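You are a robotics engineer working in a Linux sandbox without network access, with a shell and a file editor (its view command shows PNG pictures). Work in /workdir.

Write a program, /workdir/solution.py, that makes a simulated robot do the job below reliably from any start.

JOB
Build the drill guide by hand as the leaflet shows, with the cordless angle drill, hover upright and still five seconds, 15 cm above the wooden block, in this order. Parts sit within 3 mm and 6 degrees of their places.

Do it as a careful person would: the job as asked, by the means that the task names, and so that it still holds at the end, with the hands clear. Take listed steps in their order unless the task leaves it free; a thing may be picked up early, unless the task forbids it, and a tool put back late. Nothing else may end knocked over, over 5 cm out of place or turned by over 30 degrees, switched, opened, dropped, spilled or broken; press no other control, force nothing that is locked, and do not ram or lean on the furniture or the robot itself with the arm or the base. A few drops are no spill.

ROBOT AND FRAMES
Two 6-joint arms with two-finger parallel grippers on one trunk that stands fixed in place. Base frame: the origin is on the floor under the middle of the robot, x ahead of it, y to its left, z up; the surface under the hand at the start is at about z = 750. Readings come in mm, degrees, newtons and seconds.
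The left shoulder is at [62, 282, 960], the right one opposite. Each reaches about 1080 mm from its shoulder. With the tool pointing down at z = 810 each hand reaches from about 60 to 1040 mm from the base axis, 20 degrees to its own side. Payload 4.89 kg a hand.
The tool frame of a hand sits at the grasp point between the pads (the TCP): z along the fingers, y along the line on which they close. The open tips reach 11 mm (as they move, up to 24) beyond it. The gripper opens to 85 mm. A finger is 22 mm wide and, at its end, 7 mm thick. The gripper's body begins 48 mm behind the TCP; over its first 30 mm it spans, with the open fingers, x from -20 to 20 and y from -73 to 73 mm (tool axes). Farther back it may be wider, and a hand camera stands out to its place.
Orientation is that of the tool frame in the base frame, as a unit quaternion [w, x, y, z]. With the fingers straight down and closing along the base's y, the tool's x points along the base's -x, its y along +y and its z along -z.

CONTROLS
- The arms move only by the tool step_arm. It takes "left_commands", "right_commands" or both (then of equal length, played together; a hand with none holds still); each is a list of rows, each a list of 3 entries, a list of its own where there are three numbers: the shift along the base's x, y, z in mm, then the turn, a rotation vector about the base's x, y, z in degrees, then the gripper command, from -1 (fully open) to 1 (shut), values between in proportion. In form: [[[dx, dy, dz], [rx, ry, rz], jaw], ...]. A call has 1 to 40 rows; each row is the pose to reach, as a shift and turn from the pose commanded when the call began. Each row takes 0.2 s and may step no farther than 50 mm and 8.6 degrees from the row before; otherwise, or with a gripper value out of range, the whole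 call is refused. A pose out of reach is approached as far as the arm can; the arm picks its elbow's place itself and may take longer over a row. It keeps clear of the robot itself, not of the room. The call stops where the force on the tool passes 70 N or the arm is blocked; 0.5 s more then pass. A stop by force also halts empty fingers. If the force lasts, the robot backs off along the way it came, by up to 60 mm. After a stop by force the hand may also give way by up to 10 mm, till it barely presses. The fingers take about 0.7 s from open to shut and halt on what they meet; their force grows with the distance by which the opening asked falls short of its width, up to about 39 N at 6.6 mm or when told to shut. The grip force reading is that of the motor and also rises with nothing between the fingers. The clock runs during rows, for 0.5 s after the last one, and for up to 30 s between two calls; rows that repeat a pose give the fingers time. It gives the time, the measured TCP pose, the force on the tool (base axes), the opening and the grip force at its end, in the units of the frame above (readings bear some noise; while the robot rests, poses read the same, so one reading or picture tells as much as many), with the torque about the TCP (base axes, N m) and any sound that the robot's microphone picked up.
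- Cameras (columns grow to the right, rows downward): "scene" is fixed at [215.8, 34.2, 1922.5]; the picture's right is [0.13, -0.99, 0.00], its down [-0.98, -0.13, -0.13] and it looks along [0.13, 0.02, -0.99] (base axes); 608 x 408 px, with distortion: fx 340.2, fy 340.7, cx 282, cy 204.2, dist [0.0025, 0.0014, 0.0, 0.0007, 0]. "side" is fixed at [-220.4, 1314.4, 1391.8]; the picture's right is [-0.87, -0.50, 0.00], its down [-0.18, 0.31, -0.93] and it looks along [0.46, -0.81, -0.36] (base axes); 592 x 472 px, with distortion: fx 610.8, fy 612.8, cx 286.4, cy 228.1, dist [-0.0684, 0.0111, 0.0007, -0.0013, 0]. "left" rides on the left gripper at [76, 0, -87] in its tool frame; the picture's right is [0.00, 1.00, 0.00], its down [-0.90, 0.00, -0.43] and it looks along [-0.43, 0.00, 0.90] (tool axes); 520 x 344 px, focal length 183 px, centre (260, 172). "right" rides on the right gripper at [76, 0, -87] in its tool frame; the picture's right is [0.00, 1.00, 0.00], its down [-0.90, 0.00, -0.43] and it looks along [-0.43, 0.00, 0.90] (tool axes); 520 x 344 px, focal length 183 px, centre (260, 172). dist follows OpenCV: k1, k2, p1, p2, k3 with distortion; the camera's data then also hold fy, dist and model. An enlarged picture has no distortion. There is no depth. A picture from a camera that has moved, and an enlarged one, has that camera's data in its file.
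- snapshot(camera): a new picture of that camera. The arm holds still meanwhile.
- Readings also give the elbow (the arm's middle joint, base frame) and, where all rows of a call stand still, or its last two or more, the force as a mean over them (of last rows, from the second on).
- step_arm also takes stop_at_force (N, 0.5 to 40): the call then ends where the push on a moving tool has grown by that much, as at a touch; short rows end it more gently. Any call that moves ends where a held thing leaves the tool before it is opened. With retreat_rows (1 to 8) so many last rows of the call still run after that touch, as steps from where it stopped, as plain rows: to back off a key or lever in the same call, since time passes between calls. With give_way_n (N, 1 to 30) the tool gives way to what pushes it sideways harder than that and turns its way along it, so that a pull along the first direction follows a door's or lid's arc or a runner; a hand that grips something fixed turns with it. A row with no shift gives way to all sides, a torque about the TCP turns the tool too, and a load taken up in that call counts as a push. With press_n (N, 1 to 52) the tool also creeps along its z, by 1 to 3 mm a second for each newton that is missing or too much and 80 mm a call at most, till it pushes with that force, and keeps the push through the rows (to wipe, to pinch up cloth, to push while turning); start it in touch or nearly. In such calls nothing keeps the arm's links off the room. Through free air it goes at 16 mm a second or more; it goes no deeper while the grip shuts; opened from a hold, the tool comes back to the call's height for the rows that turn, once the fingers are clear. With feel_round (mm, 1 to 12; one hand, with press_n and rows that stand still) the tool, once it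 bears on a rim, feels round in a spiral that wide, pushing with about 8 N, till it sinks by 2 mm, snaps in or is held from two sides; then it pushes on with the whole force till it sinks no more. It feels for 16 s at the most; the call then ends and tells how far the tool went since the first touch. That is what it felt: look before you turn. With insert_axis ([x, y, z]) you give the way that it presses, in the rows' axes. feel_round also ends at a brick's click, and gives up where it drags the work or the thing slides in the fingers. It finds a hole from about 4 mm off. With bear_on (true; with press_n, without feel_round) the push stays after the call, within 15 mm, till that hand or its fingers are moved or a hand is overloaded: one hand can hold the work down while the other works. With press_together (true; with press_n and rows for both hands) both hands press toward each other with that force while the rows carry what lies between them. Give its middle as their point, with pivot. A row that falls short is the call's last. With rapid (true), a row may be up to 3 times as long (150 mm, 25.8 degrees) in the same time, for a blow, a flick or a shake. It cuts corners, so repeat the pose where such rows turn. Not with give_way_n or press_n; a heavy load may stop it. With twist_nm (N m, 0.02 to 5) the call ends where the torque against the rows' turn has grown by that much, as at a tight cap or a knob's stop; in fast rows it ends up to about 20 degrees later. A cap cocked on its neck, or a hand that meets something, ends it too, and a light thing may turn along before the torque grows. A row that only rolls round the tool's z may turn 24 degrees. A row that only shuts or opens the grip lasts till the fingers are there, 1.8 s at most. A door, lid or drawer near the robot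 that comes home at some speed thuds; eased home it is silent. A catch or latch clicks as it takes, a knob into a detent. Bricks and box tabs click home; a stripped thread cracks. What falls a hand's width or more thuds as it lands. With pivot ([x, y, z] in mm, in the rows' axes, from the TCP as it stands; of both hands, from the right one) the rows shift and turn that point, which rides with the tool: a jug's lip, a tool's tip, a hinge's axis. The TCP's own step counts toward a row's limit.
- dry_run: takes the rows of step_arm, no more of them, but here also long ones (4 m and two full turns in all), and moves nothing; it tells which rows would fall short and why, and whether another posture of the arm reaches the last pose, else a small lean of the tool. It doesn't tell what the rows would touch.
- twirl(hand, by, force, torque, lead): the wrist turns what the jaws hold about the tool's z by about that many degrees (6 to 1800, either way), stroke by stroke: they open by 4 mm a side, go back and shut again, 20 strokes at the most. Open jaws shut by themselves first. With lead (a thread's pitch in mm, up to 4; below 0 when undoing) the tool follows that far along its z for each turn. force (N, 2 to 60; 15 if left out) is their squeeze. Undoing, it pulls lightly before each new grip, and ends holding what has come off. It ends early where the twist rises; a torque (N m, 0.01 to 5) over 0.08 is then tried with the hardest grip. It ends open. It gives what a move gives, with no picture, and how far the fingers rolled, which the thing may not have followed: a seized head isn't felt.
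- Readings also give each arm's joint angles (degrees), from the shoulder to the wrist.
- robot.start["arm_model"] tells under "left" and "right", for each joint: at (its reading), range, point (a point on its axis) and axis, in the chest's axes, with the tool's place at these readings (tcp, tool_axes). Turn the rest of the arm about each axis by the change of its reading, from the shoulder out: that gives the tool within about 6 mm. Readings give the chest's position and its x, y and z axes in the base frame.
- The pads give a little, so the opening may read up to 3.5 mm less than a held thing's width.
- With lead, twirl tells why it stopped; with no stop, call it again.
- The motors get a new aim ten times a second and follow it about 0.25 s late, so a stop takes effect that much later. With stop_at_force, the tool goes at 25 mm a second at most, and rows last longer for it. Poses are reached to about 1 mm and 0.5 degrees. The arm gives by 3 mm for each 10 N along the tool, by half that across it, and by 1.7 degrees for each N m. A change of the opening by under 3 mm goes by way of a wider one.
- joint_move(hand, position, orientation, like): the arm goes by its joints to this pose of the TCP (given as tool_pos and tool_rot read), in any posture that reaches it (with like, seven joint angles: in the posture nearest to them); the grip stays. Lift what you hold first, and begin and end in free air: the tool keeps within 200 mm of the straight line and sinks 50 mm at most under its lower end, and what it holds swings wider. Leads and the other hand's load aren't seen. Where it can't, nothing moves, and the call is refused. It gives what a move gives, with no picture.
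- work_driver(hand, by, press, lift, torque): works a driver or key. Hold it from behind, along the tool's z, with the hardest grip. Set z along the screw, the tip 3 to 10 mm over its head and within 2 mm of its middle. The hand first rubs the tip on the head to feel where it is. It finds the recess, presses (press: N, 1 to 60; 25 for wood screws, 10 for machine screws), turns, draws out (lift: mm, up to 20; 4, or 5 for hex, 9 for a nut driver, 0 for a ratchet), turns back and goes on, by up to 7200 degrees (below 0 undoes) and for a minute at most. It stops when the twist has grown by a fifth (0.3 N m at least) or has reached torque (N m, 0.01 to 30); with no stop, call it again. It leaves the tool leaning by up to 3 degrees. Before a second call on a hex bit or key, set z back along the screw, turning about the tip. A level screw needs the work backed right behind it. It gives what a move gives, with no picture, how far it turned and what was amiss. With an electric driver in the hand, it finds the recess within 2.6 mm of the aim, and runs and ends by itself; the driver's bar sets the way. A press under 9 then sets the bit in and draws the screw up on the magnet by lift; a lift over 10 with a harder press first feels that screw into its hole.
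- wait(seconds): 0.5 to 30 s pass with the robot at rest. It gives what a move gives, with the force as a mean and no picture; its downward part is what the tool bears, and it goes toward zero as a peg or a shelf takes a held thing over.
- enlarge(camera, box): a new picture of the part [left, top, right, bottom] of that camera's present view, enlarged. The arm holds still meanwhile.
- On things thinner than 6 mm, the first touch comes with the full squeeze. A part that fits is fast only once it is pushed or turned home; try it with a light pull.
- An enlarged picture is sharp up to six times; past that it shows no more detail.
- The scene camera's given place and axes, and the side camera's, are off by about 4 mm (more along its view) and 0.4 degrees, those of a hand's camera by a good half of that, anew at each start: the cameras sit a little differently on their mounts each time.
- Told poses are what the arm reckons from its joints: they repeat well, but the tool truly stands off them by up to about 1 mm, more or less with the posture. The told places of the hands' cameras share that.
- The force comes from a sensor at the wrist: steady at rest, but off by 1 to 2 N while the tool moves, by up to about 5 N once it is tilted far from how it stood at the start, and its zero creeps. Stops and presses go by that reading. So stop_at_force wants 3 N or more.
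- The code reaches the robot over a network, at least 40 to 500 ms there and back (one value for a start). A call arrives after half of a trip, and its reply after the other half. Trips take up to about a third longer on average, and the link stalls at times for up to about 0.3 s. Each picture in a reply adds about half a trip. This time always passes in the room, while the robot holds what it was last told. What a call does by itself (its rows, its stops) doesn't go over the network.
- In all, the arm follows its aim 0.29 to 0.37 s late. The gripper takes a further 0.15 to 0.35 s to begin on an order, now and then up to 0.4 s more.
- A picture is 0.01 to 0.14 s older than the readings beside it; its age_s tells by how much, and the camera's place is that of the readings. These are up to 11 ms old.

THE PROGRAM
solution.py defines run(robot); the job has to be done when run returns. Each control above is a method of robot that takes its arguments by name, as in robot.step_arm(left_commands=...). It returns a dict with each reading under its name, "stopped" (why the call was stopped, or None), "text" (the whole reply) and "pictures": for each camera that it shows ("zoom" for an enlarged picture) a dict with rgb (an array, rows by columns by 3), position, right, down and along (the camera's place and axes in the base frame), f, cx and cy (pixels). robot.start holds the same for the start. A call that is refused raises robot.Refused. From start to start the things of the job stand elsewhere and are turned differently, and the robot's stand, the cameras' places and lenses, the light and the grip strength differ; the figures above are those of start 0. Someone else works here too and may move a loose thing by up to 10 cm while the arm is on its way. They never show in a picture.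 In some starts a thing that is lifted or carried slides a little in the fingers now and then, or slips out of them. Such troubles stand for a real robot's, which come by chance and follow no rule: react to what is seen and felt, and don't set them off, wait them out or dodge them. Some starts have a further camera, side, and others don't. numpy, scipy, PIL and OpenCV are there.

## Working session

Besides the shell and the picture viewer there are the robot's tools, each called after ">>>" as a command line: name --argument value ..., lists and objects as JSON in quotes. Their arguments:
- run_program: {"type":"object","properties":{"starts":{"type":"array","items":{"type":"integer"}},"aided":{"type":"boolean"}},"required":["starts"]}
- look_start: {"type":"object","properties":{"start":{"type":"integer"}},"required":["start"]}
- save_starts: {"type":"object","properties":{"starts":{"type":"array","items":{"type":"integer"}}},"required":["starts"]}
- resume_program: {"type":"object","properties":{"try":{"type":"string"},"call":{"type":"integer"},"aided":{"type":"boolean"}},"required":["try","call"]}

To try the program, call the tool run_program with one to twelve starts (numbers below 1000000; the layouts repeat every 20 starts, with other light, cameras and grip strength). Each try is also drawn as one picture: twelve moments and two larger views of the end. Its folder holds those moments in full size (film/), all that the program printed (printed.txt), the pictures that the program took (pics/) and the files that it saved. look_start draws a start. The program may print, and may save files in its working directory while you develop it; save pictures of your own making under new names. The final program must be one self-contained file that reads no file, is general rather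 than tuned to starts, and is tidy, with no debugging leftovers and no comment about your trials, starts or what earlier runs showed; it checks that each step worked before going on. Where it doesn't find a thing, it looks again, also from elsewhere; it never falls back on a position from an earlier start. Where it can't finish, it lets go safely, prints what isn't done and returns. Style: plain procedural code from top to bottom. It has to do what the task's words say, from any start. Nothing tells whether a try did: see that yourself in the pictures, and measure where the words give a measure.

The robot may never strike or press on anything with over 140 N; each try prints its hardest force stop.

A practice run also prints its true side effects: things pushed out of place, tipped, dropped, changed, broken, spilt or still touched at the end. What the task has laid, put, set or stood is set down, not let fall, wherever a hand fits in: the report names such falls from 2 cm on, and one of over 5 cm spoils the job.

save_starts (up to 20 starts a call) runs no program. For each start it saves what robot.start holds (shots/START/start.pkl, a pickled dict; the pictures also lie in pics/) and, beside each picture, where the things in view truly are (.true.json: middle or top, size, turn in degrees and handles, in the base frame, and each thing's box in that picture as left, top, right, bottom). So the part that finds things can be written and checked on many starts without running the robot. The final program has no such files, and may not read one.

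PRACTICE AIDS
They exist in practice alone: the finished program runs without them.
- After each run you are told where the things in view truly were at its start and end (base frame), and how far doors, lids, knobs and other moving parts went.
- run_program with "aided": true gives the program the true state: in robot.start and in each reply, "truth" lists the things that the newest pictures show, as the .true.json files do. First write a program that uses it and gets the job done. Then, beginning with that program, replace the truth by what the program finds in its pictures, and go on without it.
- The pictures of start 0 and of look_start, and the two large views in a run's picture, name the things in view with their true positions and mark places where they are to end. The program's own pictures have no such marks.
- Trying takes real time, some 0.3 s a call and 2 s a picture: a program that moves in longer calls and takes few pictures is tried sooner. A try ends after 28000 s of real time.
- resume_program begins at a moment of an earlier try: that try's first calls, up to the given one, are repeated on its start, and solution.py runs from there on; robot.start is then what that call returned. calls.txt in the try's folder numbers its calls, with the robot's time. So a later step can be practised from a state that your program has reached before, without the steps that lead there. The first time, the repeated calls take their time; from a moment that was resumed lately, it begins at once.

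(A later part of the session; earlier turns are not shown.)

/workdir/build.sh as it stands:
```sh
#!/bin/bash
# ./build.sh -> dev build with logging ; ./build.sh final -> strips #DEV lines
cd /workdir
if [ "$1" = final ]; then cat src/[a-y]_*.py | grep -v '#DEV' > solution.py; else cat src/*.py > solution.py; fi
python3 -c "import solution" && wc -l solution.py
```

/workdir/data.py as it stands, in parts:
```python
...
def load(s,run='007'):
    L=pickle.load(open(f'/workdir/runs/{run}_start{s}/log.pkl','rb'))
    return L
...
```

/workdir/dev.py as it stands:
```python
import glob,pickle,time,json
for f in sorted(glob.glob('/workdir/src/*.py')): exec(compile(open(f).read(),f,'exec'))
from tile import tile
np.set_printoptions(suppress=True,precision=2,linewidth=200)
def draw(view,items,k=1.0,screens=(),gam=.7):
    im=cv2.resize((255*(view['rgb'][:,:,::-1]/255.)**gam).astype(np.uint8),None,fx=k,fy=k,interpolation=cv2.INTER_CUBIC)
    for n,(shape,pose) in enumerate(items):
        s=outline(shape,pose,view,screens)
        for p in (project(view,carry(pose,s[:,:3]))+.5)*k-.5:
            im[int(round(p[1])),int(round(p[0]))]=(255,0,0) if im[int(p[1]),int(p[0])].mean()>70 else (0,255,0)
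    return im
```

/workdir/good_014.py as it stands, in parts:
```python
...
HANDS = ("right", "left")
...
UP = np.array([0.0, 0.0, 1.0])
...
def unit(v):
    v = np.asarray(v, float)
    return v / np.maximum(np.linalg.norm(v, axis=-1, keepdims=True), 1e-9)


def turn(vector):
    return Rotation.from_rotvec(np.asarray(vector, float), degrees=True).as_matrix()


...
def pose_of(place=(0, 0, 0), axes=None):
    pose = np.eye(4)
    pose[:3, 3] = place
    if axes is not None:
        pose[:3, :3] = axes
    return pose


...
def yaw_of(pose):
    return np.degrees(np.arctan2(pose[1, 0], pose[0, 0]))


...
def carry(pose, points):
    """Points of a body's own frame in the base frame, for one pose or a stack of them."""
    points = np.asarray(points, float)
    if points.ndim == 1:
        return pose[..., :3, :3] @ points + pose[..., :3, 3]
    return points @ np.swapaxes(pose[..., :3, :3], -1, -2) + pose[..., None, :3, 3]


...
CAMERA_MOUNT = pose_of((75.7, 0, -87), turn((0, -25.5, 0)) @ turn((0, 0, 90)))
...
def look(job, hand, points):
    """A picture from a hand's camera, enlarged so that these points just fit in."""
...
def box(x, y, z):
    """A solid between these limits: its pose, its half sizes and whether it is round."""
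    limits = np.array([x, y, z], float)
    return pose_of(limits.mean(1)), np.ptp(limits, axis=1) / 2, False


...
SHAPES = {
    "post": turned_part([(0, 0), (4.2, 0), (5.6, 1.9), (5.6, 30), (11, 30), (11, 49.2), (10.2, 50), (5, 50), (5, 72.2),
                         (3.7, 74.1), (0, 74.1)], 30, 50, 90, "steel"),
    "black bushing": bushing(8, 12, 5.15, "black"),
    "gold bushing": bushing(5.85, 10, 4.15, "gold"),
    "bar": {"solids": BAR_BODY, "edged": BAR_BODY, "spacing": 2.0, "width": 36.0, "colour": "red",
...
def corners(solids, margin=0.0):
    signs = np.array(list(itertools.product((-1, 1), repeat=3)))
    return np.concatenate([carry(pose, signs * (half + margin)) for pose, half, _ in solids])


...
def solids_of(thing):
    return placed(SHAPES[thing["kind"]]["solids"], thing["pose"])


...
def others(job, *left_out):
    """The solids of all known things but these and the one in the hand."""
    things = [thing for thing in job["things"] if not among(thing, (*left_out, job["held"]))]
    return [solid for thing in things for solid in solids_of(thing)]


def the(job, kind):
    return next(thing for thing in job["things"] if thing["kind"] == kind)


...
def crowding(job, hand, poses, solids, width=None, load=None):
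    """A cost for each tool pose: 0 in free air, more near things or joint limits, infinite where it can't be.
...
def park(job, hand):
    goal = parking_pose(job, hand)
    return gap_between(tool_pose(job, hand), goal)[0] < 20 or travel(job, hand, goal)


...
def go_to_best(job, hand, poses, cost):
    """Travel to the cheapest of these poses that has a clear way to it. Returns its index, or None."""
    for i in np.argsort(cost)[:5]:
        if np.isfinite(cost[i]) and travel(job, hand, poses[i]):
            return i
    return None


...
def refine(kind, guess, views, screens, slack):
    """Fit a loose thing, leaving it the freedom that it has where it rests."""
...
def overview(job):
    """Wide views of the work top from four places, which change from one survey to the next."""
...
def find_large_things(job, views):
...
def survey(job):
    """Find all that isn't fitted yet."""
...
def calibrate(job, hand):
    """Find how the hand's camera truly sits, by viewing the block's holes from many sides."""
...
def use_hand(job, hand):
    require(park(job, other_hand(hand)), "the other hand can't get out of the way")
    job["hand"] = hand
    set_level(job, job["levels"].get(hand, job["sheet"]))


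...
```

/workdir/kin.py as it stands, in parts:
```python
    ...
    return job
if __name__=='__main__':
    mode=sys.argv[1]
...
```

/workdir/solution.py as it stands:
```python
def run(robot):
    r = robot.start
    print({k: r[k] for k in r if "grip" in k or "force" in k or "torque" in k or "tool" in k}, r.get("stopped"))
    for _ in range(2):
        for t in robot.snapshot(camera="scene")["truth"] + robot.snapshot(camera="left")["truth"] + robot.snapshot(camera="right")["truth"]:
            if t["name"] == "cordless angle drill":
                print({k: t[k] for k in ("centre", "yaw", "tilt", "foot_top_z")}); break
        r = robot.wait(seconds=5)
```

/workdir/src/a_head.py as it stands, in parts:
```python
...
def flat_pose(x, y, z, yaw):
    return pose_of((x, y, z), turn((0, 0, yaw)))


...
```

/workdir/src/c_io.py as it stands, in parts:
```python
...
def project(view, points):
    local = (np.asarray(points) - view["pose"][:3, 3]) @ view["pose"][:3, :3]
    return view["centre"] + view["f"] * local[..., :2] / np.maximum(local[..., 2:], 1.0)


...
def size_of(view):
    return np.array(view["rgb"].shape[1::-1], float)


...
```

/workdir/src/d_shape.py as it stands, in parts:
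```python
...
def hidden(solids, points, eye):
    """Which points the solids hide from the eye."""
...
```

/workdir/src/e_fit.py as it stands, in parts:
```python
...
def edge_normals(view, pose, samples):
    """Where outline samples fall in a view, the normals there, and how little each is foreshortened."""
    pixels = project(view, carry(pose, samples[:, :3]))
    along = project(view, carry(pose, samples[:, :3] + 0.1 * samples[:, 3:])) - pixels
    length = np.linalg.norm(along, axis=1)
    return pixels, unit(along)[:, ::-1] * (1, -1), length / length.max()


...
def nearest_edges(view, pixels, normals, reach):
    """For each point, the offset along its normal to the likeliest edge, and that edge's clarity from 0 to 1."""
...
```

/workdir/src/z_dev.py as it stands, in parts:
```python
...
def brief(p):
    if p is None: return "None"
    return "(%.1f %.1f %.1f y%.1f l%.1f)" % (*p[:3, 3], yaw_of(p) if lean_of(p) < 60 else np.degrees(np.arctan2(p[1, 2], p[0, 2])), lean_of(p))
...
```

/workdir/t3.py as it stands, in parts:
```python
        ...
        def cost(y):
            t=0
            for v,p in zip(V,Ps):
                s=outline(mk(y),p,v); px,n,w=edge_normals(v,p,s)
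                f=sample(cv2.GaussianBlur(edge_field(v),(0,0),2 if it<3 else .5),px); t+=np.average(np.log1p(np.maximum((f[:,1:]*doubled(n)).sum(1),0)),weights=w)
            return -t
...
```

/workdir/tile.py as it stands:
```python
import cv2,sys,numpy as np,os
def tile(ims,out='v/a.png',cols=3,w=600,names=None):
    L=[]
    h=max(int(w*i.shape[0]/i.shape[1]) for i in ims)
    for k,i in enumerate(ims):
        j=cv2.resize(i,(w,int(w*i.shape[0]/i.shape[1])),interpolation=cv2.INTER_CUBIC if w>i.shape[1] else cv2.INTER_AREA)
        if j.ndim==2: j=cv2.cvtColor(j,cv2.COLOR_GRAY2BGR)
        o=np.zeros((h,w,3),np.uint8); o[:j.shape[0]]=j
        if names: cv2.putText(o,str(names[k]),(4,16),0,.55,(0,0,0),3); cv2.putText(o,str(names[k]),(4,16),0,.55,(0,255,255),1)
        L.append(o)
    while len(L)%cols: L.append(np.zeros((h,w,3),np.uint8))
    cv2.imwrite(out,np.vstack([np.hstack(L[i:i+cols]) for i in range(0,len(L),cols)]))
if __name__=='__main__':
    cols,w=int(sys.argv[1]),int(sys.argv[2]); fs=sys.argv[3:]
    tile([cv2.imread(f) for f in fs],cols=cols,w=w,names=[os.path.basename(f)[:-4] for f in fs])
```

```bash
cd /workdir && cp good_014.py solution.py && cat > t32.py <<'EOF'
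from dev import *
ims=[];names=[]; keep=[]
for f in sorted(glob.glob('runs/013*/log.pkl')+glob.glob('runs/011*/log.pkl')):
    L=pickle.load(open(f,'rb'))['log']
    keep.append((f[5:-8],[v for v in L if v['tag'] in('hover','held drill','pre drill','loose drill')]))
    for v in [v for v in L if v['tag']=='hover'][:1]:
        i=[k for k,w in enumerate(L) if w is v][0]
        p=L[i-1]['tool']@v['held']['grip']
        ims.append(draw(v,[(SHAPES['drill'],p)])); names.append(f[5:-8]+v['hand'])
pickle.dump(keep,open('v/drill_views.pkl','wb'))
tile(ims[:20],cols=5,w=400,names=names)
EOF
python3 t32.py
```

```text
(no output)
```

View /workdir/v/a.png

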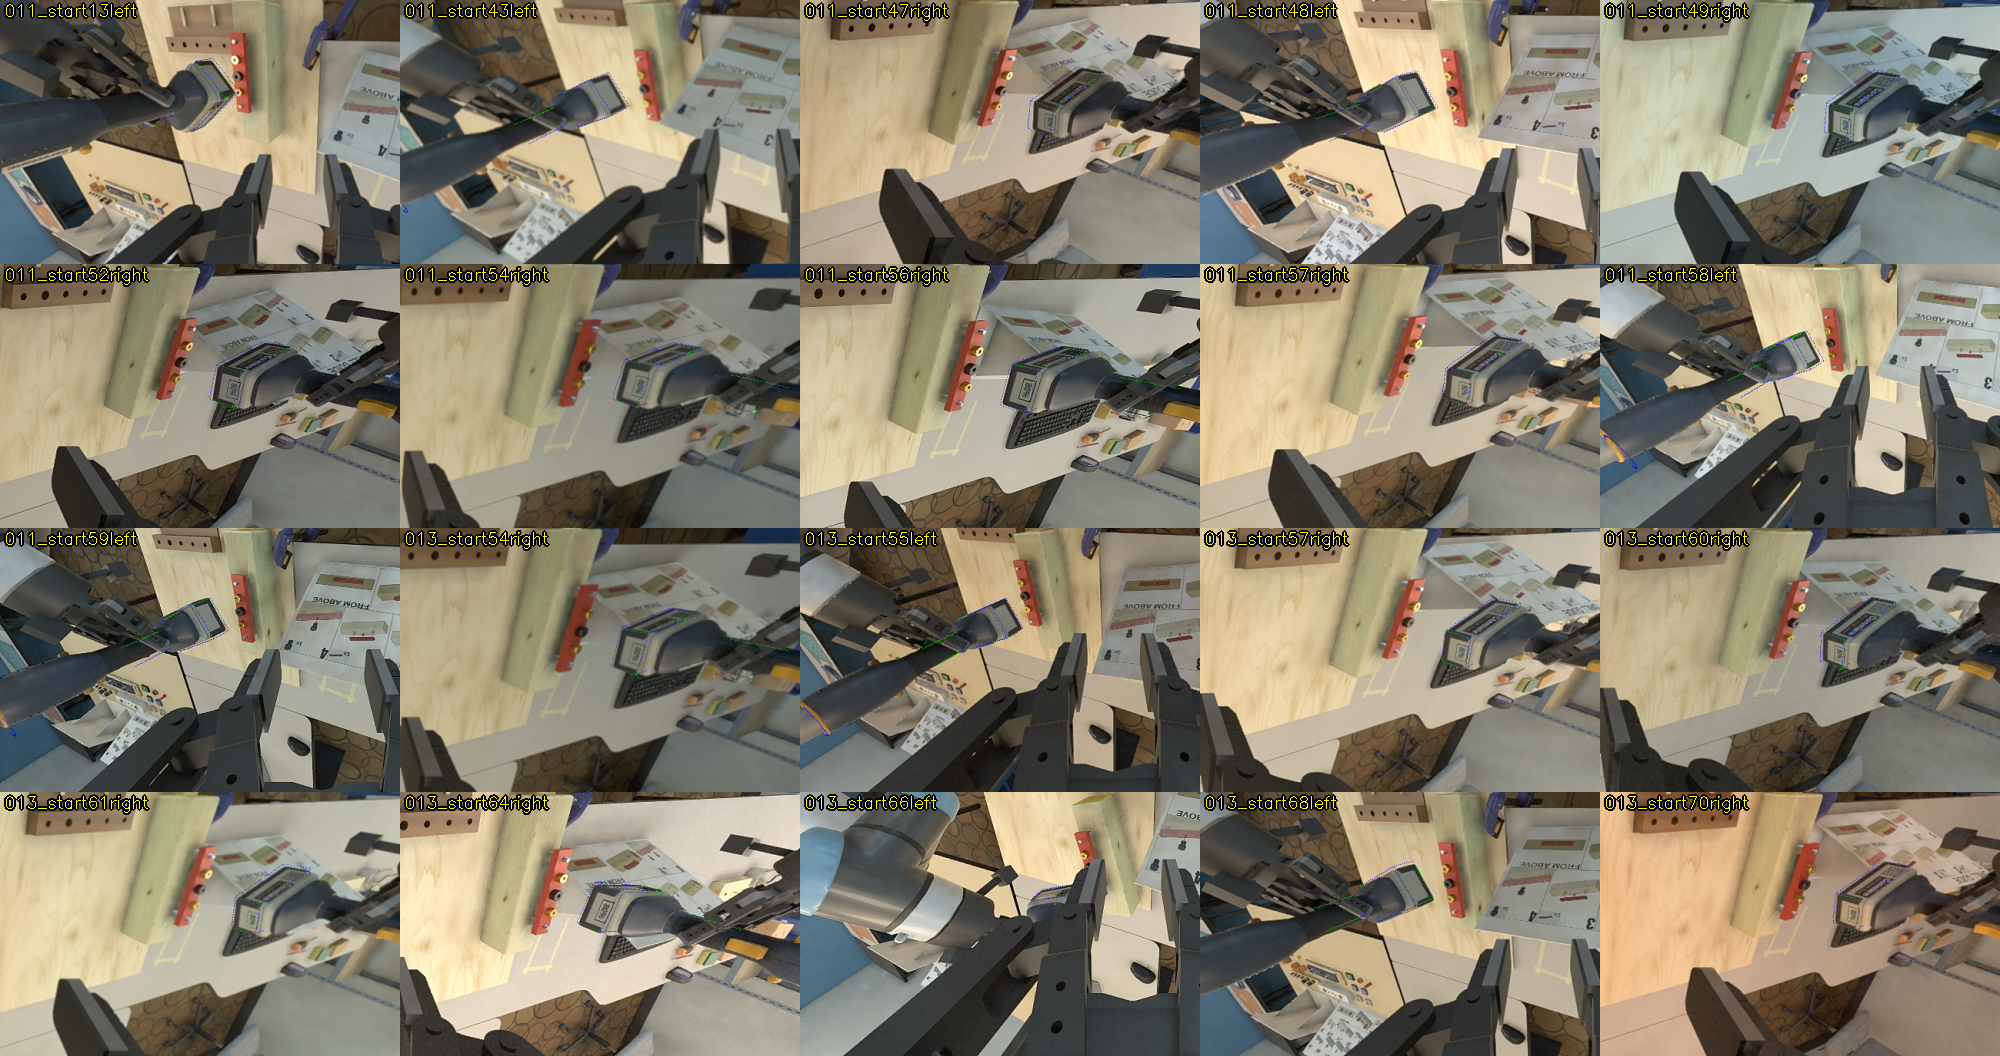

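```bash
cd /workdir
./build.sh && cat >> solution.py <<'EOF'


def work(job):
    find_large_things(job, overview(job))
    for hand in HANDS:
        use_hand(job, hand); job["tag"] = "cal"; calibrate(job, hand)
    survey(job)
    drill = the(job, "drill")
    done = set()
    for hand in HANDS[::-1]:
        use_hand(job, hand)
        for az, el, h in [(a, e, h) for a in (180, 225, 270, 315, 0, 45, 90, 135) for e, h in ((5, 250), (15, 80))]:
            if (az, h) in done: continue
            target = carry(drill["pose"], (-15, 0, h)); poses = []; cost = []
            for dist, roll, de, sight in itertools.product((260, 320, 400), range(0, 360, 90), (0, 10, 20), ((0, -0.3, 1), (0, -0.6, 1), (0.7, -0.3, 1), (-0.7, -0.3, 1))):
                d = turn((0, 0, yaw_of(drill["pose"]) + az)) @ turn((0, -el - de, 0))[:, 0]
                z = -d; x = unit(np.cross(z, UP)); cam = pose_of(target + dist * d, np.array([x, np.cross(z, x), z]).T @ turn((0, 0, roll)) @ Rotation.align_vectors([UP], [unit(sight)])[0].as_matrix())
                poses.append(cam @ np.linalg.inv(CAMERA_MOUNT)); cost.append(dist / 200 + de / 8 + abs(sight[0]) + abs(sight[1]))
            poses = np.array(poses); cost = np.array(cost) + 3 * crowding(job, hand, poses, others(job))
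            if go_to_best(job, hand, poses, cost) is None: continue
            done.add((az, h)); job["tag"] = "round %d %d" % (az, h)
            look(job, hand, carry(drill["pose"], corners([box((-65, 65), (-38, 38), (0, 130))]) if h < 100 else corners([box((-55, 20), (-30, 30), (220, 335))])))
            look(job, hand, carry(drill["pose"], corners([box((-55, 15), (-30, 30), (85, 225))])))
            look(job, hand, corners(solids_of(drill), 5))
    for hand in HANDS: park(job, hand)
    print(sorted(done))
EOF
```

```text
1860 solution.py
```

>>> run_program --starts '[56]' --aided true

```text
start 56: the program ran to its end; ended at 233 s after 109 calls; force stops 0; side effects: none; picture: runs/017_start56/film.png
truly, at the start (base frame, mm): guide post middle [548.0, -105.0, 799.0], turned 8.0 degrees; guide post middle [402.0, 43.0, 799.0], turned -157.0 degrees; guide bar middle [300.0, -110.0, 785.0], turned -90.0 degrees; gold drill bushing middle [591.0, -74.0, 779.0], turned 146.0 degrees; black drill bushing middle [421.0, -48.0, 779.0], turned 98.0 degrees; gold drill bushing middle [509.0, -104.0, 779.0], turned 76.0 degrees; cordless angle drill middle [678.0, -37.0, 956.0], turned -65.0 degrees; wooden block middle [506.0, 158.0, 806.0], turned 90.0 degrees; gold drill bit middle [705.0, -95.0, 1074.0], turned -35.0 degrees; drill chuck middle [687.0, -56.0, 1074.0], turned to -0.0 degrees (shut 0.0, open 360.0); drill direction switch middle [675.0, -30.0, 974.0], slid to -0.0 (shut -5.0, open 5.0); drill trigger middle [680.0, -41.0, 941.0], slid to -0.0 (shut 0.0, open 7.0); bar clamp middle [374.0, 255.0, 681.0], turned 152.0 degrees
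truly, at the end (base frame, mm): guide post middle [548.0, -105.0, 799.0], turned 8.0 degrees; guide post middle [402.0, 43.0, 799.0], turned -157.0 degrees; guide bar middle [300.0, -110.0, 785.0], turned -90.0 degrees; gold drill bushing middle [591.0, -74.0, 779.0], turned 146.0 degrees; black drill bushing middle [421.0, -48.0, 779.0], turned 98.0 degrees; gold drill bushing middle [509.0, -104.0, 779.0], turned 76.0 degrees; cordless angle drill middle [678.0, -37.0, 956.0], turned -65.0 degrees; wooden block middle [506.0, 158.0, 806.0], turned 90.0 degrees; drill guide leaflet middle [530.0, 559.0, 883.0], turned -96.0 degrees
truly, parts that move: drill chuck turns from 0 (shut) to 360 (open) degrees: -0 at the start, -0 to -0 on the way, -0 at the end; drill direction switch slides from -5 (shut) to 5 (open) mm: -0 at the start, -0 to -0 on the way, -0 at the end; drill trigger slides from 0 (shut) to 7 (open) mm: -0 at the start, -0 to -0 on the way, -0 at the end; sliding clamp jaw slides from 0 (shut) to 135 (open) mm: 41.7 at the start, 41.7 to 41.7 on the way, 41.7 at the end
[(0, 80), (0, 250), (135, 80), (135, 250), (180, 80), (180, 250), (225, 80), (225, 250), (270, 80), (270, 250), (315, 80), (315, 250)]
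```

```bash
cd /workdir && cp good_014.py solution.py && cat > t33.py <<'EOF'
from dev import *
L=pickle.load(open('runs/017_start56/log.pkl','rb'))['log']
V=[v for v in L if (v['tag'] or '').startswith('round')]
P=the(V[0],'drill')['pose']; print(brief(P))
for t in V[2]['truth']:
    if 'drill' in t['name'] or 'batt' in t['name']: print({k:t[k] for k in t if k in('name','centre','size','yaw','foot_top_z')})
P,s=refine('drill',P,V[2::3],[],0.4); print(brief(P),s)
pickle.dump((V,P),open('v/round.pkl','wb'))
for i,v in enumerate(V[2::3]): print(i*3+2,v['tag'],v['hand'],carry(np.linalg.inv(P),v['pose'][:3,3]).round())
tile([draw(v,[(SHAPES['drill'],P)]) for v in V[2::3]],cols=4,w=500,names=[v['tag'] for v in V[2::3]])
EOF
python3 t33.py
```

```text
(680.4 -38.4 761.4 y-60.3 l0.0)
{'name': 'gold drill bushing', 'centre': [591.0, -74.0, 779.0], 'size': [20.0, 20.0, 35.0], 'yaw': 146.0, 'foot_top_z': [762.0, 797.0]}
{'name': 'black drill bushing', 'centre': [421.0, -48.0, 779.0], 'size': [24.0, 24.0, 35.0], 'yaw': 98.0, 'foot_top_z': [762.0, 797.0]}
{'name': 'gold drill bushing', 'centre': [509.0, -104.0, 779.0], 'size': [20.0, 20.0, 35.0], 'yaw': 76.0, 'foot_top_z': [762.0, 797.0]}
{'name': 'cordless angle drill', 'centre': [678.0, -37.0, 956.0], 'size': [119.0, 70.0, 274.0], 'yaw': -65.0, 'foot_top_z': [818.0, 1093.0]}
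{'name': 'drill chuck', 'centre': [687.0, -56.0, 1074.0]}
{'name': 'drill direction switch', 'centre': [675.0, -30.0, 974.0]}
{'name': 'gold drill bit', 'centre': [705.0, -95.0, 1074.0], 'size': [7.0, 7.0, 95.0], 'yaw': -35.0, 'foot_top_z': [1071.0, 1077.0]}
{'name': 'drill trigger', 'centre': [680.0, -41.0, 941.0]}
{'name': 'two amp-hour battery pack', 'centre': [679.0, -40.0, 798.0], 'size': [130.0, 76.0, 72.0], 'yaw': -65.0, 'foot_top_z': [762.0, 834.0]}
(681.1 -39.0 761.4 y-61.1 l0.0) 0.3766754780072584
2 round 180 250 left [-265.   -3.  318.]
5 round 180 80 left [-275.   -4.  263.]
8 round 225 250 left [-195. -185.  274.]
11 round 225 80 left [-189. -179.  148.]
14 round 270 250 left [ -11. -249.  319.]
17 round 270 80 left [ -11. -249.  149.]
20 round 315 250 left [ 151. -165.  358.]
23 round 315 80 left [ 150. -165.  188.]
26 round 135 250 left [-290.  268.  355.]
29 round 135 80 left [-166.  146.  229.]
32 round 0 250 right [238.   6. 324.]
35 round 0 80 right [227.   3. 190.]
```

View /workdir/v/a.png

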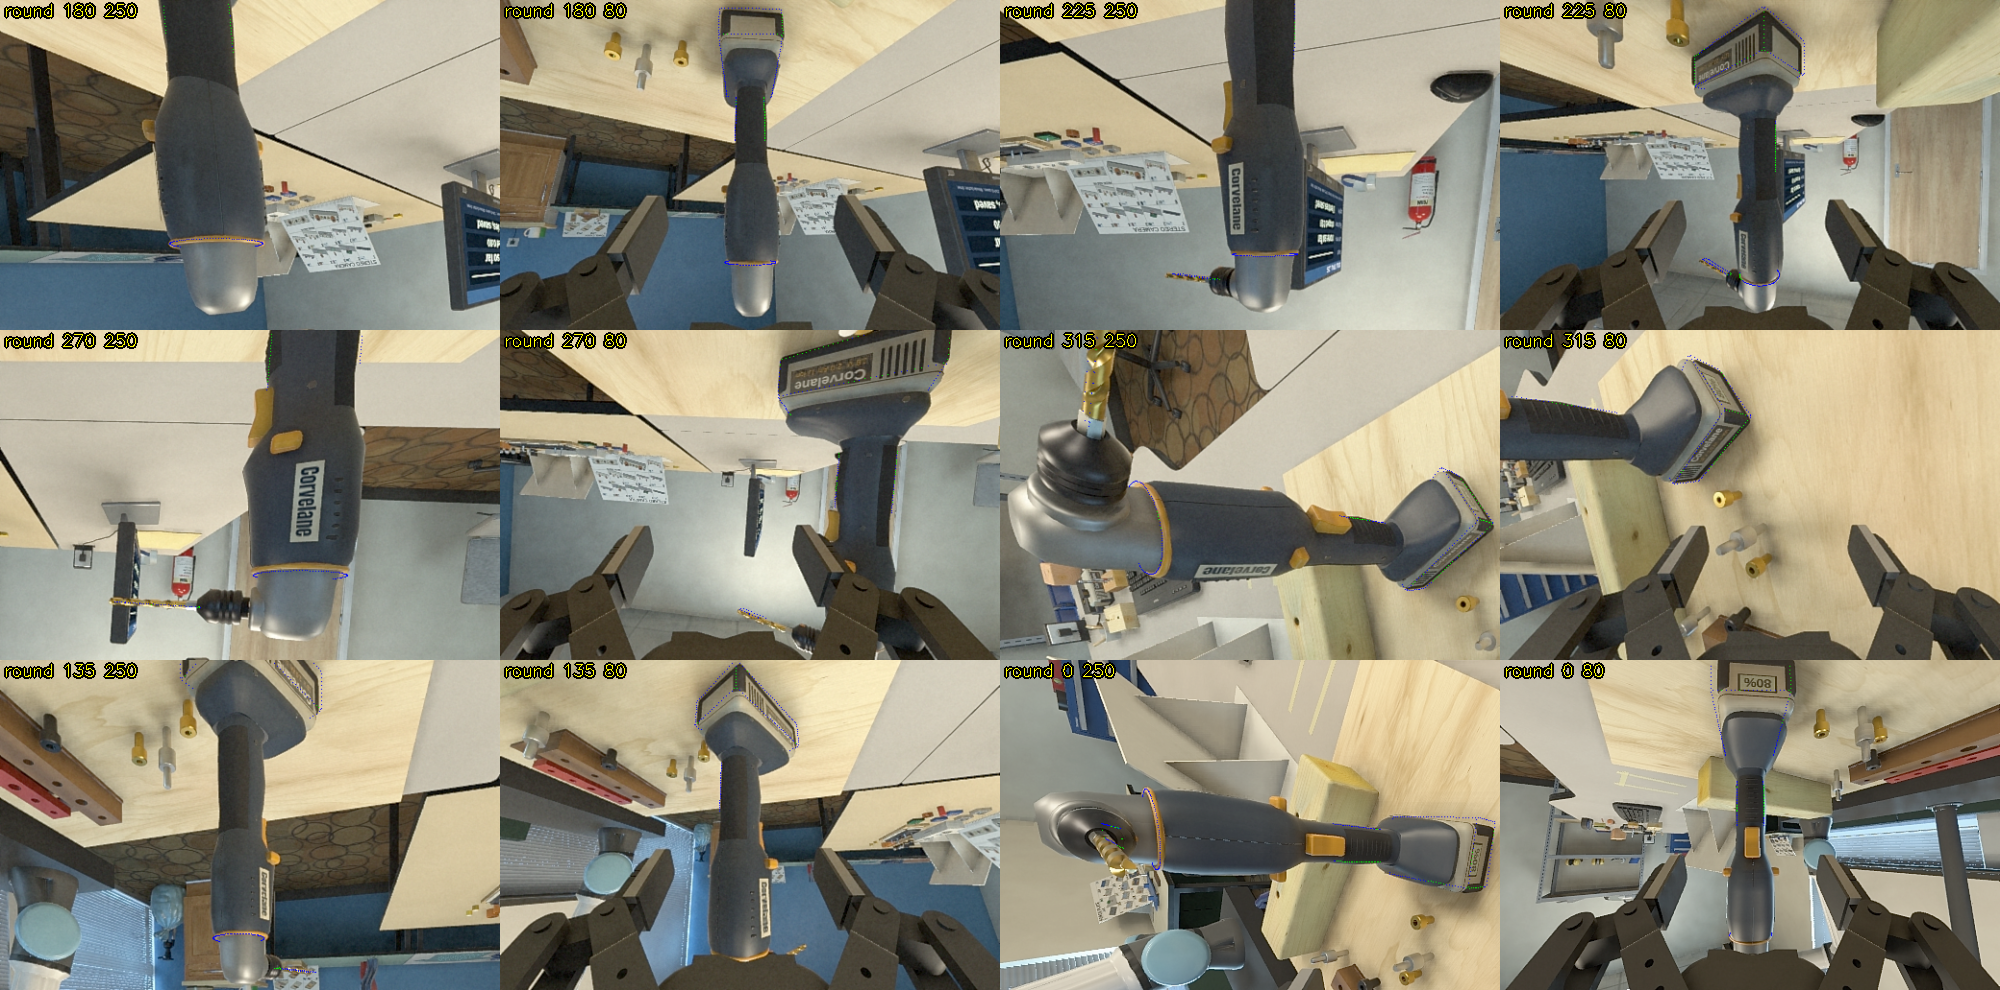

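```bash
cd /workdir && cat > t34.py <<'EOF'
from dev import *
V,P=pickle.load(open('v/round.pkl','rb')); P=flat_pose(679.8,-39.3,761.4,-65)
k=3
def rect(v,side,x0=-22):
    u,z=np.meshgrid(np.arange(-75,75,1/k) if side else np.arange(-45,45,1/k),np.arange(340,-10,-1/k))
    pts=np.dstack([u,0*u+x0,z]) if side else np.dstack([0*u+x0,u,z])
    px=project(v,carry(P,pts.reshape(-1,3))).reshape(*u.shape,2).astype(np.float32)
    im=cv2.remap((255*(v['rgb'][:,:,::-1]/255.)**.7).astype(np.uint8),px,None,cv2.INTER_CUBIC); o=im.copy()
    for zz in range(0,340,10):
        cv2.line(o,(0,(340-zz)*k),(999,(340-zz)*k),(0,0,255) if zz%50==0 else (255,255,0),1)
        if zz%20==0: cv2.putText(im,str(zz),(0,(340-zz)*k),0,.4,(255,0,0)); cv2.putText(o,str(zz),(0,(340-zz)*k),0,.4,(255,0,0))
    for uu in range(-70,75,10): c=int((uu-u[0,0])*k); cv2.line(o,(c,0),(c,2000),(0,0,255) if uu%50==0 else (255,255,0),1)
    return cv2.addWeighted(im,.75,o,.25,0)
cv2.imwrite('v/a.png',np.hstack([rect(V[14],1,0),rect(V[17],1,0),rect(V[15],1,-37),rect(V[2],0),rect(V[5],0),rect(V[33],0,64)]))
EOF
python3 t34.py
```

```text
(no output)
```

View /workdir/v/a.png

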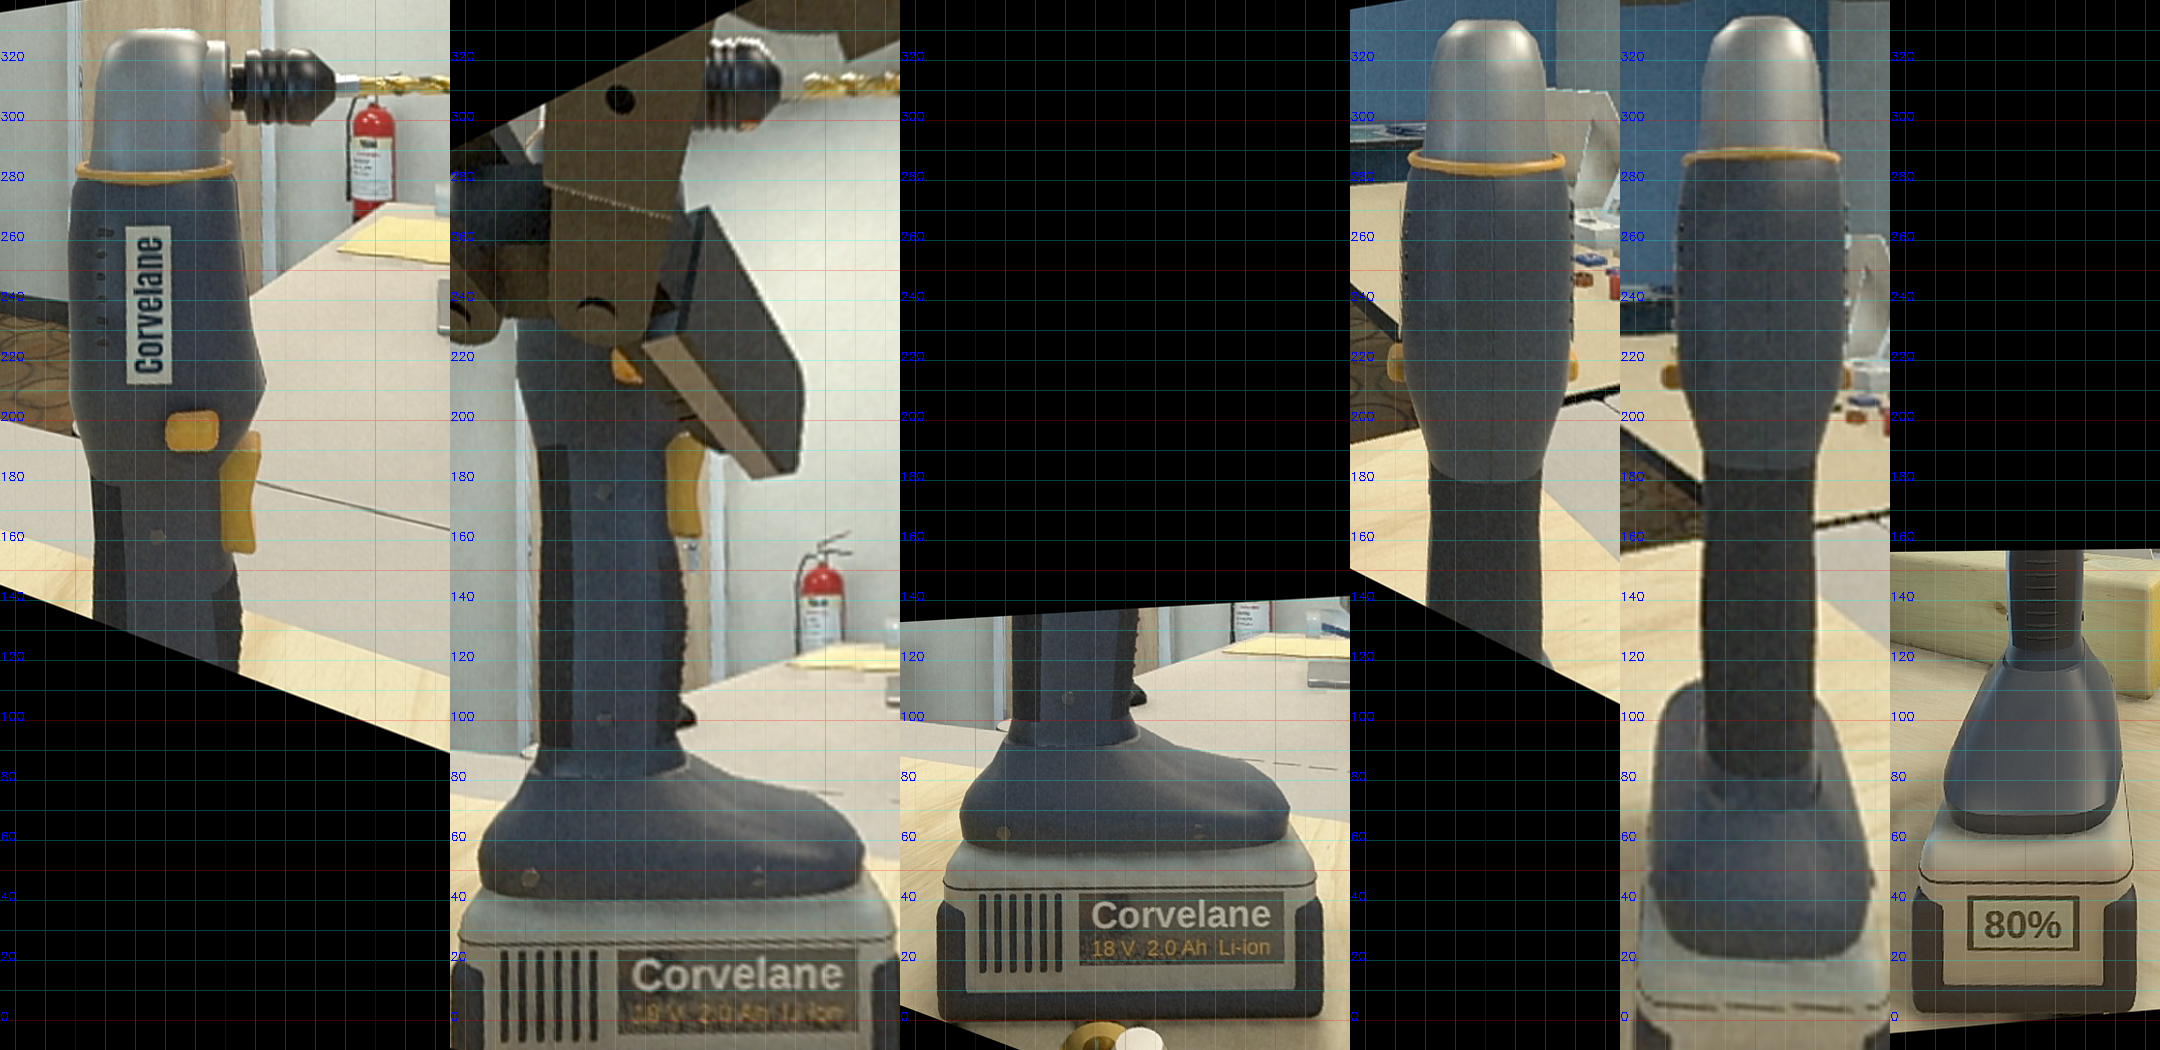

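```bash
cd /workdir && cat > t35.py <<'EOF'
from dev import *
V,P=pickle.load(open('v/round.pkl','rb')); P=flat_pose(679.8,-39.3,761.4,-65)
S=np.array([(0,-63,63,36,8),(3,-65,65,38,8),(40,-65,65,38,8),(56,-60,59,34,5),(66,-62,57,35,4),(76,-58,44,31,3.5),(84,-51,15,23,3),(92,-47,3,19,2.6),(100,-45,0,17,2.6),(135,-45,3,18,2.6),(160,-44,-1,17,2.6),(188,-45,-1,18,2.6),(213,-52,12,26,2.4),(240,-53,8,28,2.4),(265,-52,6,28,2.4),(285,-50,3,25,2.2),(288,-45,0,20,2.4),(316,-43,-1,19,2.4),(327,-38,-4,15,2.4),(331,-32,-10,9,2.4)],float)
def loft(sections):
    sections = np.array(sections, float)
    marks = np.r_[0, np.cumsum(np.abs(np.diff(sections[:, :4], axis=0)).max(1))]
    along = np.linspace(0, marks[-1], 110)
    z, back, front, side, power = (np.interp(along, marks, column)[:, None] for column in sections.T)
    angle = np.linspace(0, 2 * np.pi, 73)
    x, y = np.cos(angle), np.sin(angle)
    radius = (np.abs(x) ** power + np.abs(y) ** power) ** (-1 / power)
    points = np.dstack([(front + back + (front - back) * radius * x) / 2, side * radius * y, z + 0 * x])
    return np.dstack([points, unit(np.cross(*np.gradient(points, axis=(1, 0))))])
def loft_outline(surface, eye):
    facing = ((eye - surface[..., :3]) * surface[..., 3:]).sum(-1)
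    pieces = []
    for grid, front in ((surface, facing), (surface.swapaxes(0, 1), facing.T)):
        turns = front[:-1] * front[1:] < 0
        a, b = front[:-1][turns, None], front[1:][turns, None]
        rim = (grid[1:][turns] * a - grid[:-1][turns] * b) / (a - b)
        pieces.append(np.c_[rim[:, :3], unit(np.cross(rim[:, 3:], eye - rim[:, :3]))])
    return pieces
def rim(S,P,v):
    eye=carry(np.linalg.inv(P),v['pose'][:3,3]); G=loft(S); s=np.concatenate(loft_outline(G,eye))
    px=project(v,carry(P,s[:,:3])); ok=(px>3).all(1)&(px<size_of(v)-4).all(1)&~hidden(v['screens'],carry(P,s[:,:3]),v['pose'][:3,3])
    m=np.zeros(v['rgb'].shape[:2],np.uint8); q=np.clip(project(v,carry(P,G[...,:3].reshape(-1,3))),-9000,9000).reshape(*G.shape[:2],2)
    for a,b in zip(q,q[1:]): cv2.fillConvexPoly(m,cv2.convexHull(np.r_[a,b].round().astype(np.int32)),1)
    m=cv2.erode(m,np.ones((5,5))); s=s[ok]; px=px[ok].round().astype(int)
    return s[m[px[:,1],px[:,0]]==0]
if __name__=='__main__':
    VV=V[:30]; S0=S.copy()
    def level(S,p):  # signed distance-ish of points from the loft
        z,back,front,side,power=(np.interp(p[:,2],S[:,0],c) for c in S.T)
        r=(np.abs((2*p[:,0]-front-back)/(front-back))**power+np.abs(p[:,1]/side)**power)**(1/power)
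        return r-1
    for it,reach in enumerate((3,2.5,2,1.5,1.2,1,1)):
        pts=[];w=[];N=[]
        for v in VV:
            s=rim(S,P,v)
            if len(s)<8: continue
            px,n,wt=edge_normals(v,P,s); eye=carry(np.linalg.inv(P),v['pose'][:3,3]); nn=unit(np.cross(eye-s[:,:3],s[:,3:]))
            rate=((project(v,carry(P,s[:,:3]+nn))-px)*n).sum(1)
            off,cl=nearest_edges(v,px,n,max(reach*np.abs(rate).mean(),1.5))
            pts.append(s[:,:3]+nn*(off/rate)[:,None]); w.append(cl); N.append(nn)
        pts=np.concatenate(pts); w=np.concatenate(w); N=np.concatenate(N)
        bad=((pts[:,2]>156)&(pts[:,2]<198)&(pts[:,0]>-6))|((pts[:,2]>296)&(pts[:,0]>-6))|(pts[:,2]<2); pts,w,N=pts[~bad],w[~bad],N[~bad]
        g=np.maximum(np.abs(level(S,pts+.5*N)-level(S,pts-.5*N)),.01)
        def un(x): return S0+x[3:].reshape(S0.shape)*(1,1,1,1,.3), flat_pose(x[0],x[1],0,x[2])
        def res(x):
            s,d=un(x); return np.r_[np.sqrt(w)*level(s,carry(np.linalg.inv(d),pts))/g,x[3:]*.5]
        r=least_squares(res,np.r_[0,0,0,((S-S0)/(1,1,1,1,.3)).ravel()],loss='soft_l1',f_scale=.4,max_nfev=12)
        S,d=un(r.x); P=P@d; print(it,len(pts),w.mean().round(2),np.sqrt((r.fun[:len(w)]**2).sum()/w.sum()).round(2),brief(P))
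    print(S.round(1).tolist()); pickle.dump((S,P),open('v/loft.pkl','wb'))
    ims=[]
    for v in V[2::3][:8]+[V[15],V[9],V[16],V[32]]:
        im=(255*(v['rgb'][:,:,::-1]/255.)**.7).astype(np.uint8)
        for p in project(v,carry(P,rim(S,P,v)[:,:3])): cv2.circle(im,(int(round(p[0])),int(round(p[1]))),0,(0,0,255),2)
        ims.append(im)
    tile(ims,cols=4,w=500)
EOF
python3 t35.py
```

```text
0 4133 0.73 1.22 (680.1 -39.9 761.4 y-64.7 l0.0)
1 4378 0.76 1.09 (680.0 -39.9 761.4 y-64.7 l0.0)
2 4139 0.75 0.96 (680.1 -40.0 761.4 y-65.0 l0.0)
3 4233 0.73 0.84 (680.0 -40.0 761.4 y-65.2 l0.0)
4 4125 0.72 0.79 (680.1 -40.0 761.4 y-65.1 l0.0)
5 4106 0.7 0.74 (680.2 -40.0 761.4 y-65.0 l0.0)
6 4116 0.7 0.74 (680.2 -40.0 761.4 y-64.9 l0.0)
[[0.4, -63.2, 65.5, 46.5, 8.1], [12.7, -68.3, 68.6, 36.8, 8.0], [43.6, -66.1, 66.5, 37.7, 11.8], [58.4, -59.3, 60.1, 36.4, 5.2], [64.2, -62.7, 59.1, 36.4, 4.1], [71.2, -59.0, 51.5, 30.6, 4.5], [74.8, -55.0, 23.2, 28.1, 4.9], [90.5, -45.8, 0.9, 18.0, 3.8], [97.5, -45.9, -0.1, 20.6, 1.9], [132.2, -44.9, 5.3, 19.4, 2.6], [164.4, -44.3, 2.4, 18.9, 2.2], [188.8, -47.2, 4.4, 19.2, 1.8], [214.2, -52.4, 12.8, 26.9, 2.1], [235.2, -52.3, 7.4, 29.1, 2.0], [265.0, -52.6, 6.2, 28.0, 2.1], [284.1, -52.3, 6.8, 25.6, 2.0], [290.2, -44.8, -0.9, 20.6, 2.4], [316.0, -42.4, -4.0, 18.6, 3.4], [325.7, -37.7, -6.5, 16.2, 3.3], [329.7, -33.7, -11.2, 12.6, 2.7]]
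```

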